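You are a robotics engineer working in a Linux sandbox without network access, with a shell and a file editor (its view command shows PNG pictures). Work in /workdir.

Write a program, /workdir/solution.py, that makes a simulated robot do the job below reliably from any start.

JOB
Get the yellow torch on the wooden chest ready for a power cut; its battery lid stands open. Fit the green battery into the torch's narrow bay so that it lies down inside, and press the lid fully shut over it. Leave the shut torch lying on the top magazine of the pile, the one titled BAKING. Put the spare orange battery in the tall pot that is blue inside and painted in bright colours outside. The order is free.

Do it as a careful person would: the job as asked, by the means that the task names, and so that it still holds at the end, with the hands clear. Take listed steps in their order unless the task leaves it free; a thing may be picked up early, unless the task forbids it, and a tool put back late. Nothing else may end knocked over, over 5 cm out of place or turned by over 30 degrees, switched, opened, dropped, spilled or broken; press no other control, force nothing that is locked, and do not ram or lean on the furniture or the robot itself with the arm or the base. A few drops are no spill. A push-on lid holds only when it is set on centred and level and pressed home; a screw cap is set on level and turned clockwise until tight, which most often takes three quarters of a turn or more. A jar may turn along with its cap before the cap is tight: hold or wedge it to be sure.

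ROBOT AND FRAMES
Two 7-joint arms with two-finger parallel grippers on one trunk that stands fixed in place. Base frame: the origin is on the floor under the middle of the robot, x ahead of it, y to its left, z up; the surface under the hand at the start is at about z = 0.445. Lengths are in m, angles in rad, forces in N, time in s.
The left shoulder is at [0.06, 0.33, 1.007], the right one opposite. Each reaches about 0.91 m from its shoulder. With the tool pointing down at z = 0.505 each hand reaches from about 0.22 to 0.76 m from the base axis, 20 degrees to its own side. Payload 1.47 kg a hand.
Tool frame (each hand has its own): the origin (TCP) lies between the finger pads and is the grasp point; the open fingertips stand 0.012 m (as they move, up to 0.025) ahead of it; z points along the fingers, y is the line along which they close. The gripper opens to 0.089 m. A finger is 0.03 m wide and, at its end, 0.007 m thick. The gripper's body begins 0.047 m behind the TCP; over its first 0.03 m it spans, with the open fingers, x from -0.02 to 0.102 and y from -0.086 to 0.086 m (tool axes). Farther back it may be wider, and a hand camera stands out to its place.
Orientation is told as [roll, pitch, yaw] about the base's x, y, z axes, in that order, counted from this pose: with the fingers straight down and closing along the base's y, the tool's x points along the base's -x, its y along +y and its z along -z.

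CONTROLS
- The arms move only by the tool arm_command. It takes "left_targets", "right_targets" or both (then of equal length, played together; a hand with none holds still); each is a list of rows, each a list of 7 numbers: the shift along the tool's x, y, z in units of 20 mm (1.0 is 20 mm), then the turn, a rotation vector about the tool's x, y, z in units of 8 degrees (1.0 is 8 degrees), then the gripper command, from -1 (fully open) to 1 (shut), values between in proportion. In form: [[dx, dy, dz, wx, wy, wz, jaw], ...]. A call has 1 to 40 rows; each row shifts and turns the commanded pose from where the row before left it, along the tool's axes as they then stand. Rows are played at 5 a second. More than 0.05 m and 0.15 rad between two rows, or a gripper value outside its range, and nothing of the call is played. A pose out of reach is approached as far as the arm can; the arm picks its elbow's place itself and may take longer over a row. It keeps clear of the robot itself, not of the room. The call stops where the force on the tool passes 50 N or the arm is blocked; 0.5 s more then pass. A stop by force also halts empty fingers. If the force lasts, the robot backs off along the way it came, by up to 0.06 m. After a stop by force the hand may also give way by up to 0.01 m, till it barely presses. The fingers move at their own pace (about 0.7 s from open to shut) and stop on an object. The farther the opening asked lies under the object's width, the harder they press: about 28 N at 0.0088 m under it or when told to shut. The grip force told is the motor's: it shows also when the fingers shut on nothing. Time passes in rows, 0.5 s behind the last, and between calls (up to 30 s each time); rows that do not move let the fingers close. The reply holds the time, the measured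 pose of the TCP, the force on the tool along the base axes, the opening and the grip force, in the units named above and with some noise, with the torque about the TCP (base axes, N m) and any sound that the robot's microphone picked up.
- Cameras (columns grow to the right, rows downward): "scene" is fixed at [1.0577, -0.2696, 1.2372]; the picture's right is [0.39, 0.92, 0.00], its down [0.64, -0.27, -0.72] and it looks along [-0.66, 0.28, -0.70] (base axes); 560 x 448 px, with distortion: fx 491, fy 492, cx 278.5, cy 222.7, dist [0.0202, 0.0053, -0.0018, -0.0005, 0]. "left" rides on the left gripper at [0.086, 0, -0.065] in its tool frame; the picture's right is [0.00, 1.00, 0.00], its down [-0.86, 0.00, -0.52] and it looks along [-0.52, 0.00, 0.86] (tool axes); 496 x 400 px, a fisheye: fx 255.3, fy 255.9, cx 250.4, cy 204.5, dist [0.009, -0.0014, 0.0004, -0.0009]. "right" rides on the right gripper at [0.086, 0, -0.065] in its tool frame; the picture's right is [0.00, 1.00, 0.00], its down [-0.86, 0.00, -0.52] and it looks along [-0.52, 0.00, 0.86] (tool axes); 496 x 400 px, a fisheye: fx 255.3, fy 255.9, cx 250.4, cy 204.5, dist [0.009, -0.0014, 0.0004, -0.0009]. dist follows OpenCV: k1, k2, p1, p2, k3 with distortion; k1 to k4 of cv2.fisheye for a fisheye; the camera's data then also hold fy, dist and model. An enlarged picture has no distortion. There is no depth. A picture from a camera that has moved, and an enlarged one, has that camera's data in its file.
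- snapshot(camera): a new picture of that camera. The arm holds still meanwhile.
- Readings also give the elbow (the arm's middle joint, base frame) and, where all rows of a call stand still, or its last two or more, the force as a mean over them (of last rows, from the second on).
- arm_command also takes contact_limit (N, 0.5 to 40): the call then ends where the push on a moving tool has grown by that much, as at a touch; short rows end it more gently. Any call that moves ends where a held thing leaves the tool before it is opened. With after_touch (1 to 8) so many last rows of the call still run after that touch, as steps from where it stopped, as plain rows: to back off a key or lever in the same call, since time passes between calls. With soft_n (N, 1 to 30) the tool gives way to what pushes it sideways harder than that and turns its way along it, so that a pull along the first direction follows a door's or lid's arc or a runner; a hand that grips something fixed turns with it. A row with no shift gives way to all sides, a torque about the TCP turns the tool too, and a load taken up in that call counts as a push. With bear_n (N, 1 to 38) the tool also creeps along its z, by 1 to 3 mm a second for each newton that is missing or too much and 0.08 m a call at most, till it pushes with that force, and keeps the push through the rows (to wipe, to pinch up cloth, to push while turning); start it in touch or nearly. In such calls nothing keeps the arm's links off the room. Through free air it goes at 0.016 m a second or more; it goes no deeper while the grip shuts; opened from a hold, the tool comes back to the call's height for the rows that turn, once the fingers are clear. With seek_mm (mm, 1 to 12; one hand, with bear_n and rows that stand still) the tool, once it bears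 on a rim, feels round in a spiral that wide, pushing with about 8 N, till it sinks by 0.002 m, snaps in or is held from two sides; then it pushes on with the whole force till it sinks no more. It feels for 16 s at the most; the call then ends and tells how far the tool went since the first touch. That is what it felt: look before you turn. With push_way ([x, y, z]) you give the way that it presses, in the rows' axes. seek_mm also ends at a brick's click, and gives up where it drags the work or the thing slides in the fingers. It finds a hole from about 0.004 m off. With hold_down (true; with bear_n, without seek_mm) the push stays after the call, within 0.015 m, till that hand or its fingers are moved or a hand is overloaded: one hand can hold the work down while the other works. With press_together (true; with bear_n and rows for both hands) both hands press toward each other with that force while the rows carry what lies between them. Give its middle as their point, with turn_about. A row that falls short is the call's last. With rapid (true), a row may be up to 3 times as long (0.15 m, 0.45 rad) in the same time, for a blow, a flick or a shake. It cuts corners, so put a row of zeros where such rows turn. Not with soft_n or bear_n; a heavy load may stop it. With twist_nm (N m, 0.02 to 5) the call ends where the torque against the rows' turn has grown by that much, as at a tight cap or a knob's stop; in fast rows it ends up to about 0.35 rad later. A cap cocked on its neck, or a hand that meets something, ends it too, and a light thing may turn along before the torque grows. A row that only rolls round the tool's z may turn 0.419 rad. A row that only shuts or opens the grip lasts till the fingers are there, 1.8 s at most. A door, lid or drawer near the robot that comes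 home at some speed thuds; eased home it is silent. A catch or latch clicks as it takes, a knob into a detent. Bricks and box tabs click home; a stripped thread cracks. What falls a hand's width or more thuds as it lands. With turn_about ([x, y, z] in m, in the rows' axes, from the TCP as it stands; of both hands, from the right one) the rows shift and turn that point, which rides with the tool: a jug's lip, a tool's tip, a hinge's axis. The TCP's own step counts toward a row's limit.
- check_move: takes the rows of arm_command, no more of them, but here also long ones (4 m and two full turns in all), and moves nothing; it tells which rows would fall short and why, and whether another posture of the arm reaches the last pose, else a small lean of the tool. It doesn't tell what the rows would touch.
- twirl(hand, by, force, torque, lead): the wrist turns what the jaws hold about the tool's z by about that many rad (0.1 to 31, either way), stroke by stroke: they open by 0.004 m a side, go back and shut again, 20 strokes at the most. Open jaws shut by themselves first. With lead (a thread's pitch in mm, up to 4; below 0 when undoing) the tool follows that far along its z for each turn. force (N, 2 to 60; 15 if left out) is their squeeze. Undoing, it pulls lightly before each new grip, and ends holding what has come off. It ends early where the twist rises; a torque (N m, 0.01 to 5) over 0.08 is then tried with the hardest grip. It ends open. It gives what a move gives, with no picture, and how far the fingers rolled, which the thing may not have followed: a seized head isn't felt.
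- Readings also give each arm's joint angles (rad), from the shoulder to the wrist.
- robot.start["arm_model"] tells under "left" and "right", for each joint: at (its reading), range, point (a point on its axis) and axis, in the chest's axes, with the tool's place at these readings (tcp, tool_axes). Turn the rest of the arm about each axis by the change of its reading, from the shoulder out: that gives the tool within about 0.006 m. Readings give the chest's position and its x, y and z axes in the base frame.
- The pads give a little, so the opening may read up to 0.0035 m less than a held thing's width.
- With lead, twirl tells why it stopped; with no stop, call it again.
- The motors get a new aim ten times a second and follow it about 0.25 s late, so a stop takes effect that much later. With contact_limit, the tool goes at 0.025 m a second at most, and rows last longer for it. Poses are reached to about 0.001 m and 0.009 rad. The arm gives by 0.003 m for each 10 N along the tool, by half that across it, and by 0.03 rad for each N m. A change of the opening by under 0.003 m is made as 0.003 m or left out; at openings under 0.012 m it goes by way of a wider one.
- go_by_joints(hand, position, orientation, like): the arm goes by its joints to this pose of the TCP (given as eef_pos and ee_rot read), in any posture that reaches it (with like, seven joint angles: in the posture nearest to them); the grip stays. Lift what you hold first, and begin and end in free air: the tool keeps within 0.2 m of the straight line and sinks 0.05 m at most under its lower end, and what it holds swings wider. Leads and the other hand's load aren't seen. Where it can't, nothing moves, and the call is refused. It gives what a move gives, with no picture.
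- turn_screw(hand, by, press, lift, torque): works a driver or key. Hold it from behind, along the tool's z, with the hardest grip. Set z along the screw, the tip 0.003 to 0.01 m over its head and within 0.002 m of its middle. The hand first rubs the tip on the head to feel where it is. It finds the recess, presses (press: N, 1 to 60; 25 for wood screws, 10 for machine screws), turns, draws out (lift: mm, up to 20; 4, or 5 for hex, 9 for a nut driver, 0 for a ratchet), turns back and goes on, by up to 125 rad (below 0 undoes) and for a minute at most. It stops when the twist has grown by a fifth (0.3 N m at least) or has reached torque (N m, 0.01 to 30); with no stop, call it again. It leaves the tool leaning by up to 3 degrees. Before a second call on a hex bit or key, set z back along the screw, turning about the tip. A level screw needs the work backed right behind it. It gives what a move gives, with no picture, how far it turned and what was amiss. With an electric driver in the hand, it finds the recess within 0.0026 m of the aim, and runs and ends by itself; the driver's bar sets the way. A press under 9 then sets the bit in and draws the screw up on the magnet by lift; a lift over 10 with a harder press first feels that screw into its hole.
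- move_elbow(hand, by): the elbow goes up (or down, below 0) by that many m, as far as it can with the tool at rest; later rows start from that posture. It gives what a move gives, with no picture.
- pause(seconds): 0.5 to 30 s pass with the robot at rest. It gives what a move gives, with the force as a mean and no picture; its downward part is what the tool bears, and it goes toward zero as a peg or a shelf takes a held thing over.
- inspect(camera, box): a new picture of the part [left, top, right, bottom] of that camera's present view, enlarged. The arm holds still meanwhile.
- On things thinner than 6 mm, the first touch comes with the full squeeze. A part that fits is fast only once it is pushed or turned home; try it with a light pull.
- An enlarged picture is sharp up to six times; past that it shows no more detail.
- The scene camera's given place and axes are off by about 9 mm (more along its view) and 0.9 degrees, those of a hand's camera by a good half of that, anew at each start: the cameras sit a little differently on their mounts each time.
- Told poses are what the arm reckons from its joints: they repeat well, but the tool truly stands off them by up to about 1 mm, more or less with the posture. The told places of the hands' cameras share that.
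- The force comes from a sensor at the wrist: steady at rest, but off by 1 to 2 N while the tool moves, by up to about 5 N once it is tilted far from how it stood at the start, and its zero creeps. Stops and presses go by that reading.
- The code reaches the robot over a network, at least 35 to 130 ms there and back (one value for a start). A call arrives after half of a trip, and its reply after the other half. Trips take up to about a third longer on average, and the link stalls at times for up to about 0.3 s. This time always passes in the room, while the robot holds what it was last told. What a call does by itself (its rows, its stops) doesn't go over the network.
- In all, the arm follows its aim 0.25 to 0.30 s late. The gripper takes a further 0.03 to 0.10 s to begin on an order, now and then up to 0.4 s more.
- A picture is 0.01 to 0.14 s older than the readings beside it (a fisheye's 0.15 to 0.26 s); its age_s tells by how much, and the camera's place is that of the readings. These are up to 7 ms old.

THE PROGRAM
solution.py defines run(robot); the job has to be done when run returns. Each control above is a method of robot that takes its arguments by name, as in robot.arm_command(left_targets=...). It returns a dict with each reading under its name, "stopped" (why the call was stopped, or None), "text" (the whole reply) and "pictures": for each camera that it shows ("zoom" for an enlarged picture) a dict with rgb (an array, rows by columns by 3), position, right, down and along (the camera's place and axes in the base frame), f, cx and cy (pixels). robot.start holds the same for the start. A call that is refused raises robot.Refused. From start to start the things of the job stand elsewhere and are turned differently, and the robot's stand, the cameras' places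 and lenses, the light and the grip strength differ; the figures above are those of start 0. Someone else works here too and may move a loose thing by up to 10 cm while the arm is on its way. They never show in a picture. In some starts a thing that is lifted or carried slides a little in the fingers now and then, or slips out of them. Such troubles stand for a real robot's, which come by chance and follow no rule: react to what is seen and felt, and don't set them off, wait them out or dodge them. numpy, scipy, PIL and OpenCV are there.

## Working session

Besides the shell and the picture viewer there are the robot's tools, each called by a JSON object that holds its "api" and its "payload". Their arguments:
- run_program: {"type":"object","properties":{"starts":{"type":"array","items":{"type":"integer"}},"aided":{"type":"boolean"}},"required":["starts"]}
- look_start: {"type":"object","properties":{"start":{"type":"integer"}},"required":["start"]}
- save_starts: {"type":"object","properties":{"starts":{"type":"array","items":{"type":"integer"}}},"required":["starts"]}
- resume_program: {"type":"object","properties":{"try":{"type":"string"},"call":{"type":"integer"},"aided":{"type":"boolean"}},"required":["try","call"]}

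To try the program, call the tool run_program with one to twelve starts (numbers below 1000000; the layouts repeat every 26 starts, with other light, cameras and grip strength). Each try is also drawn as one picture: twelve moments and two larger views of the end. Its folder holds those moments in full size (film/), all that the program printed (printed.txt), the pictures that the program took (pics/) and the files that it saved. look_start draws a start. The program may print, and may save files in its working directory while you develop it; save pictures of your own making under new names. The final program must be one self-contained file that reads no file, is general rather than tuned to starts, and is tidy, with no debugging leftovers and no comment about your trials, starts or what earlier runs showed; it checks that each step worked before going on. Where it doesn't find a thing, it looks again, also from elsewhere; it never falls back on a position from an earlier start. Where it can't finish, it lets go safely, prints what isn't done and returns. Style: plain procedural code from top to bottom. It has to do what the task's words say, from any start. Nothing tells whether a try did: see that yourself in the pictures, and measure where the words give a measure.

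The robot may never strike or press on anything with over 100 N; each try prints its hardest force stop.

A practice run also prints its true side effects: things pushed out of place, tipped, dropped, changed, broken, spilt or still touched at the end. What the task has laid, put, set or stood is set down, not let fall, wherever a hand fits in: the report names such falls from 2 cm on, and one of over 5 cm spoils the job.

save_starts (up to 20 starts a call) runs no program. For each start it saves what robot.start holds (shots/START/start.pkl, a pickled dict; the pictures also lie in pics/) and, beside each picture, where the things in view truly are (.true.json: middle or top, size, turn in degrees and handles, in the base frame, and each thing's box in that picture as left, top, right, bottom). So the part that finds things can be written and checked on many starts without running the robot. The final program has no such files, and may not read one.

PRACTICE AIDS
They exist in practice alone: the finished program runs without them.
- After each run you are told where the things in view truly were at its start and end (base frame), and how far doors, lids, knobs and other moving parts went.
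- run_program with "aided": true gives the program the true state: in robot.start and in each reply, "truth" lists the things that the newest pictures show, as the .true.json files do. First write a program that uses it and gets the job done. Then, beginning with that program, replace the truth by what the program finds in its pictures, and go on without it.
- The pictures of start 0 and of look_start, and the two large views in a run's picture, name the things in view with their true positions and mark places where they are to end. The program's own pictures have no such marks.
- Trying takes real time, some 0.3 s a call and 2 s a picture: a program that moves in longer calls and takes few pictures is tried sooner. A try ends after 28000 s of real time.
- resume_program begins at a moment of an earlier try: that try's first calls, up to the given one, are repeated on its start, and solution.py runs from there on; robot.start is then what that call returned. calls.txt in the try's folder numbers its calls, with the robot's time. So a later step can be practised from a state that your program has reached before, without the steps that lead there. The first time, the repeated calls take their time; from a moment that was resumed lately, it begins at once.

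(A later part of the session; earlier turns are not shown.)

View /workdir/dev/m1.png

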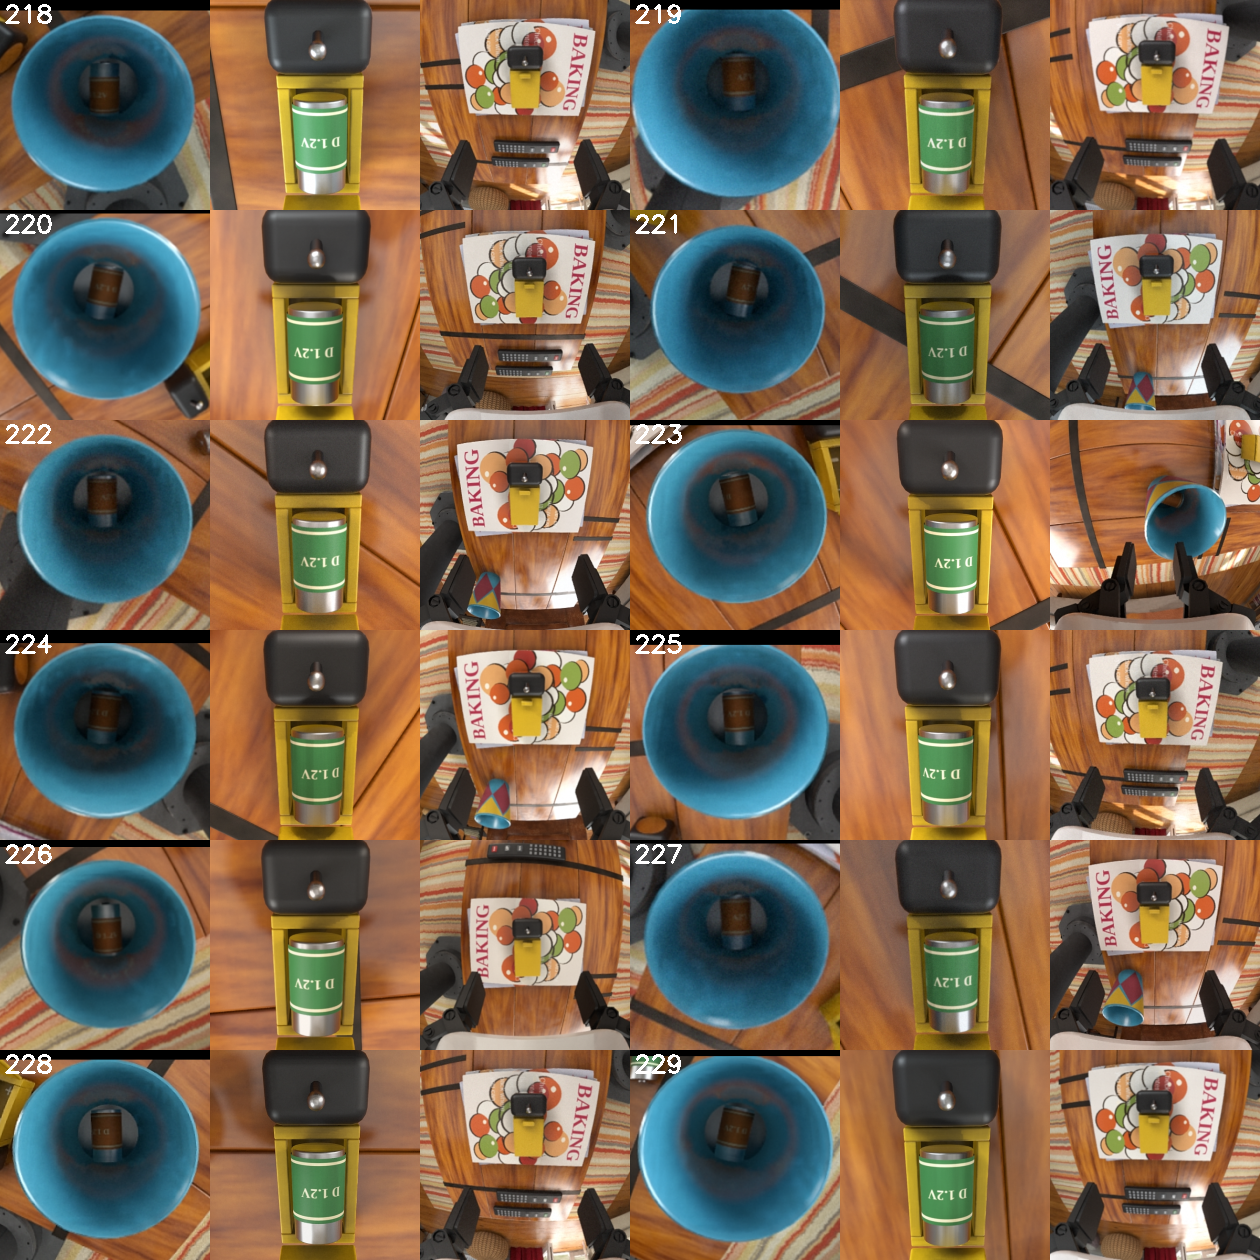

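View /workdir/runs/049_start223/film.png

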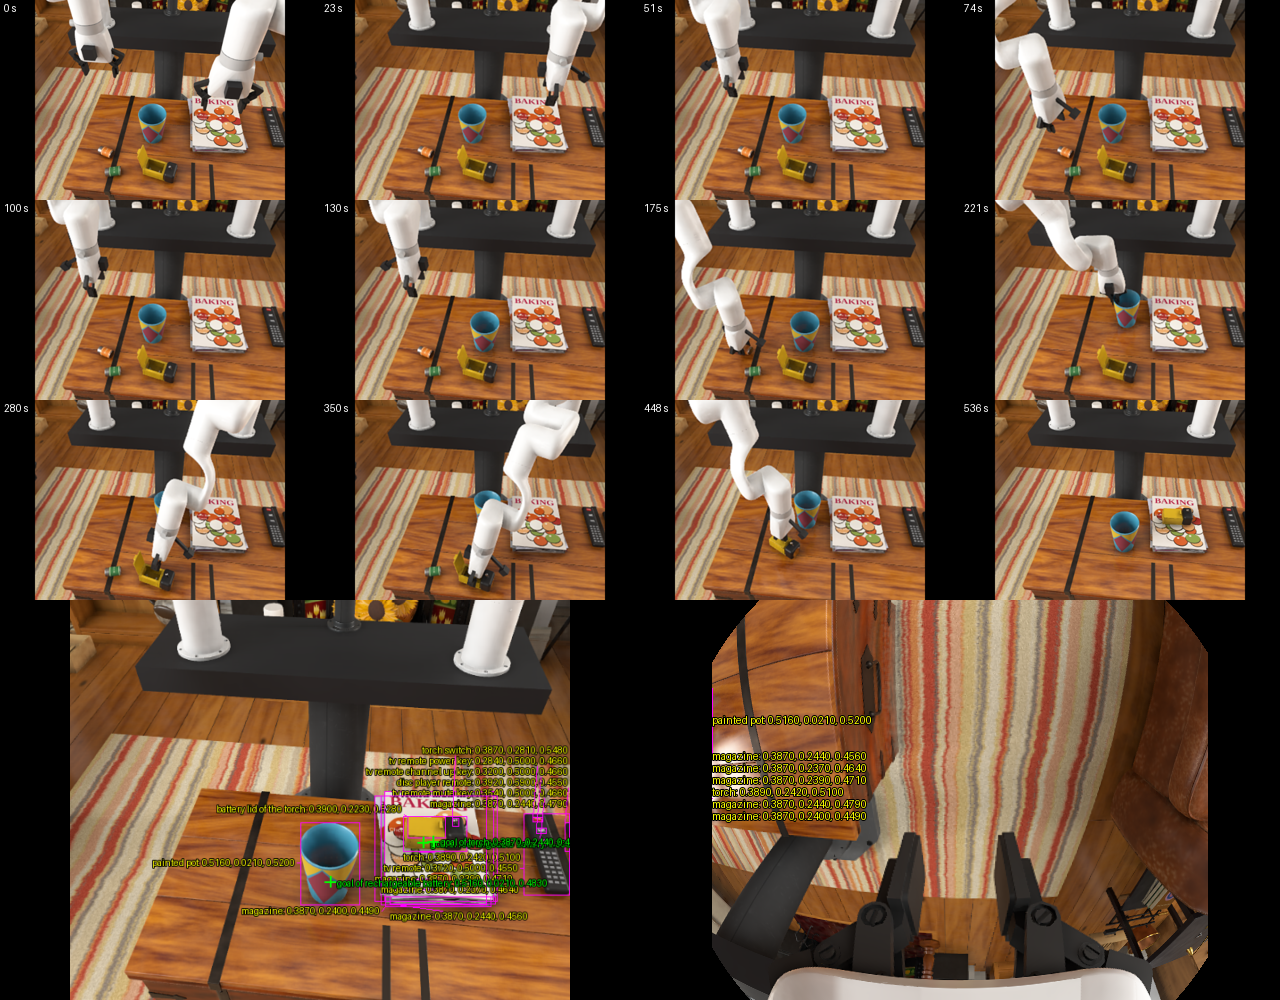

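```bash
cd /workdir && cat dev/verify.py; cat runs/049_start223/calls.txt | cut -c1-200 | head -120; ls runs/049_start223/film runs/049_start223/pics | head -150
```

```text
"""per run: look into the pot, last zoom (battery in bay), last hand picture (torch on pile), last scene frame"""
import sys,glob,cv2,numpy as np,os
rows=[]
for r in sys.argv[1:]:
    P=sorted(glob.glob(r+'/pics/*_left.png')+glob.glob(r+'/pics/*_right.png'))
    def blue(p):
        h=cv2.cvtColor(cv2.imread(p),cv2.COLOR_BGR2HSV); m=(h[...,0]>88)&(h[...,0]<108)&(h[...,1]>70); return m
    B=[(blue(p).sum(),p) for p in P]; top=max(B)[0]
    pot=[p for n,p in B if n>.8*top][-1]; ys,xs=np.nonzero(blue(pot)); cx,cy=int(np.median(xs)),int(np.median(ys))
    im=cv2.copyMakeBorder(cv2.imread(pot),120,120,120,120,0)[cy:cy+240,cx:cx+240]
    F=sorted(glob.glob(r+'/film/*.png'))
    t=[im,cv2.imread(sorted(glob.glob(r+'/pics/*_zoom.png'))[-1]),cv2.imread(P[-1])[:,48:448]]
    t=[cv2.resize(x,(210,210),interpolation=cv2.INTER_AREA) for x in t]
    row=np.hstack(t); cv2.putText(row,r.split('start')[1],(4,22),0,.8,(255,255,255),2); rows.append(row)
if len(rows)%2: rows.append(0*rows[0])
cv2.imwrite('/workdir/dev/m1.png',np.vstack([np.hstack(rows[i:i+2]) for i in range(0,len(rows),2)]))
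1 3.3 s go_by_joints
2 3.4 s check_move
3 5.4 s arm_command
4 6.6 s pause
5 6.7 s snapshot
6 6.7 s check_move
7 10.2 s arm_command
8 11.4 s pause
9 11.4 s snapshot
10 11.5 s check_move
11 15.2 s arm_command
12 16.3 s pause
13 16.4 s snapshot
14 16.5 s check_move
15 19.5 s arm_command
16 20.7 s pause
17 20.8 s snapshot
18 22.9 s arm_command
19 26.0 s go_by_joints
20 26.1 s check_move
21 31.3 s arm_command
22 32.5 s pause
23 32.6 s snapshot
24 32.6 s check_move
25 36.1 s arm_command
26 37.3 s pause
27 37.3 s snapshot
28 37.4 s check_move
29 41.1 s arm_command
30 42.2 s pause
31 42.3 s snapshot
32 42.4 s check_move
33 45.4 s arm_command
34 46.6 s pause
35 46.7 s snapshot
36 51.3 s check_move
37 51.4 s check_move
38 56.8 s arm_command
39 58.0 s pause
40 58.1 s snapshot
41 59.9 s arm_command
42 61.0 s pause
43 61.1 s snapshot
44 61.5 s inspect
45 62.4 s arm_command
46 65.4 s arm_command
47 66.5 s arm_command
48 68.1 s arm_command
49 69.7 s pause
50 70.9 s arm_command
51 72.6 s arm_command
52 74.0 s arm_command
53 75.2 s arm_command
54 77.4 s go_by_joints
55 77.5 s check_move
56 83.9 s arm_command
57 85.1 s pause
58 85.2 s snapshot
59 85.3 s check_move
60 88.7 s arm_command
61 89.9 s pause
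62 90.0 s snapshot
63 90.1 s check_move
64 93.7 s arm_command
65 94.9 s pause
66 95.0 s snapshot
67 95.0 s check_move
68 98.1 s arm_command
69 99.3 s pause
70 99.3 s snapshot
71 100.1 s check_move
72 103.5 s arm_command
73 104.7 s pause
74 104.8 s snapshot
75 106.0 s arm_command
76 109.1 s go_by_joints
77 109.2 s check_move
78 114.5 s arm_command
79 115.6 s pause
80 115.7 s snapshot
81 115.8 s check_move
82 120.0 s arm_command
83 121.2 s pause
84 121.3 s snapshot
85 121.4 s check_move
86 125.0 s arm_command
87 126.3 s pause
88 126.4 s snapshot
89 126.5 s check_move
90 129.5 s arm_command
91 130.7 s pause
92 130.8 s snapshot
93 131.6 s check_move
94 135.0 s arm_command
95 136.2 s pause
96 136.2 s snapshot
97 136.5 s check_move
98 141.7 s arm_command
99 142.9 s pause
100 143.0 s snapshot
101 143.1 s check_move
102 146.5 s arm_command
103 147.7 s pause
104 147.8 s snapshot
105 147.9 s check_move
106 151.5 s arm_command
107 152.7 s pause
108 152.8 s snapshot
109 152.8 s check_move
110 155.9 s arm_command
111 157.1 s pause
112 157.1 s snapshot
113 158.0 s check_move
114 158.1 s check_move
115 163.5 s arm_command
116 164.7 s pause
117 164.8 s snapshot
118 166.5 s arm_command
119 167.7 s pause
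120 167.7 s snapshot
runs/049_start223/film:
00_0s.png
01_23s.png
02_51s.png
03_74s.png
04_100s.png
05_130s.png
06_175s.png
07_221s.png
08_280s.png
09_350s.png
10_448s.png
11_536s.png

runs/049_start223/pics:
000_left.json
000_left.png
000_right.json
000_right.png
000_scene.json
000_scene.png
006_left.json
006_left.png
011_left.json
011_left.png
015_left.json
015_left.png
020_left.json
020_left.png
028_right.json
028_right.png
033_right.json
033_right.png
037_right.json
037_right.png
042_right.json
042_right.png
049_right.json
049_right.png
052_right.json
052_right.png
053_zoom.json
053_zoom.png
071_right.json
071_right.png
076_right.json
076_right.png
080_right.json
080_right.png
085_right.json
085_right.png
090_right.json
090_right.png
098_right.json
098_right.png
103_right.json
103_right.png
107_right.json
107_right.png
112_right.json
112_right.png
116_right.json
116_right.png
121_right.json
121_right.png
126_right.json
126_right.png
130_right.json
130_right.png
135_right.json
135_right.png
141_right.json
141_right.png
144_right.json
144_right.png
145_zoom.json
145_zoom.png
154_right.json
154_right.png
165_right.json
165_right.png
171_right.json
171_right.png
174_right.json
174_right.png
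185_right.json
185_right.png
192_right.json
192_right.png
196_right.json
196_right.png
200_right.json
200_right.png
205_right.json
205_right.png
212_left.json
212_left.png
216_left.json
216_left.png
231_right.json
231_right.png
236_right.json
236_right.png
240_right.json
240_right.png
244_right.json
244_right.png
249_right.json
249_right.png
253_right.json
253_right.png
257_right.json
257_right.png
261_right.json
261_right.png
269_left.json
269_left.png
272_left.json
272_left.png
291_right.json
291_right.png
292_zoom.json
292_zoom.png
297_right.json
297_right.png
300_right.json
300_right.png
301_zoom.json
301_zoom.png
310_right.json
310_right.png
311_zoom.json
311_zoom.png
314_right.json
314_right.png
315_zoom.json
315_zoom.png
325_right.json
325_right.png
326_zoom.json
326_zoom.png
336_right.json
336_right.png
344_right.json
344_right.png
357_left.json
357_left.png
360_left.json
360_left.png
377_left.json
```

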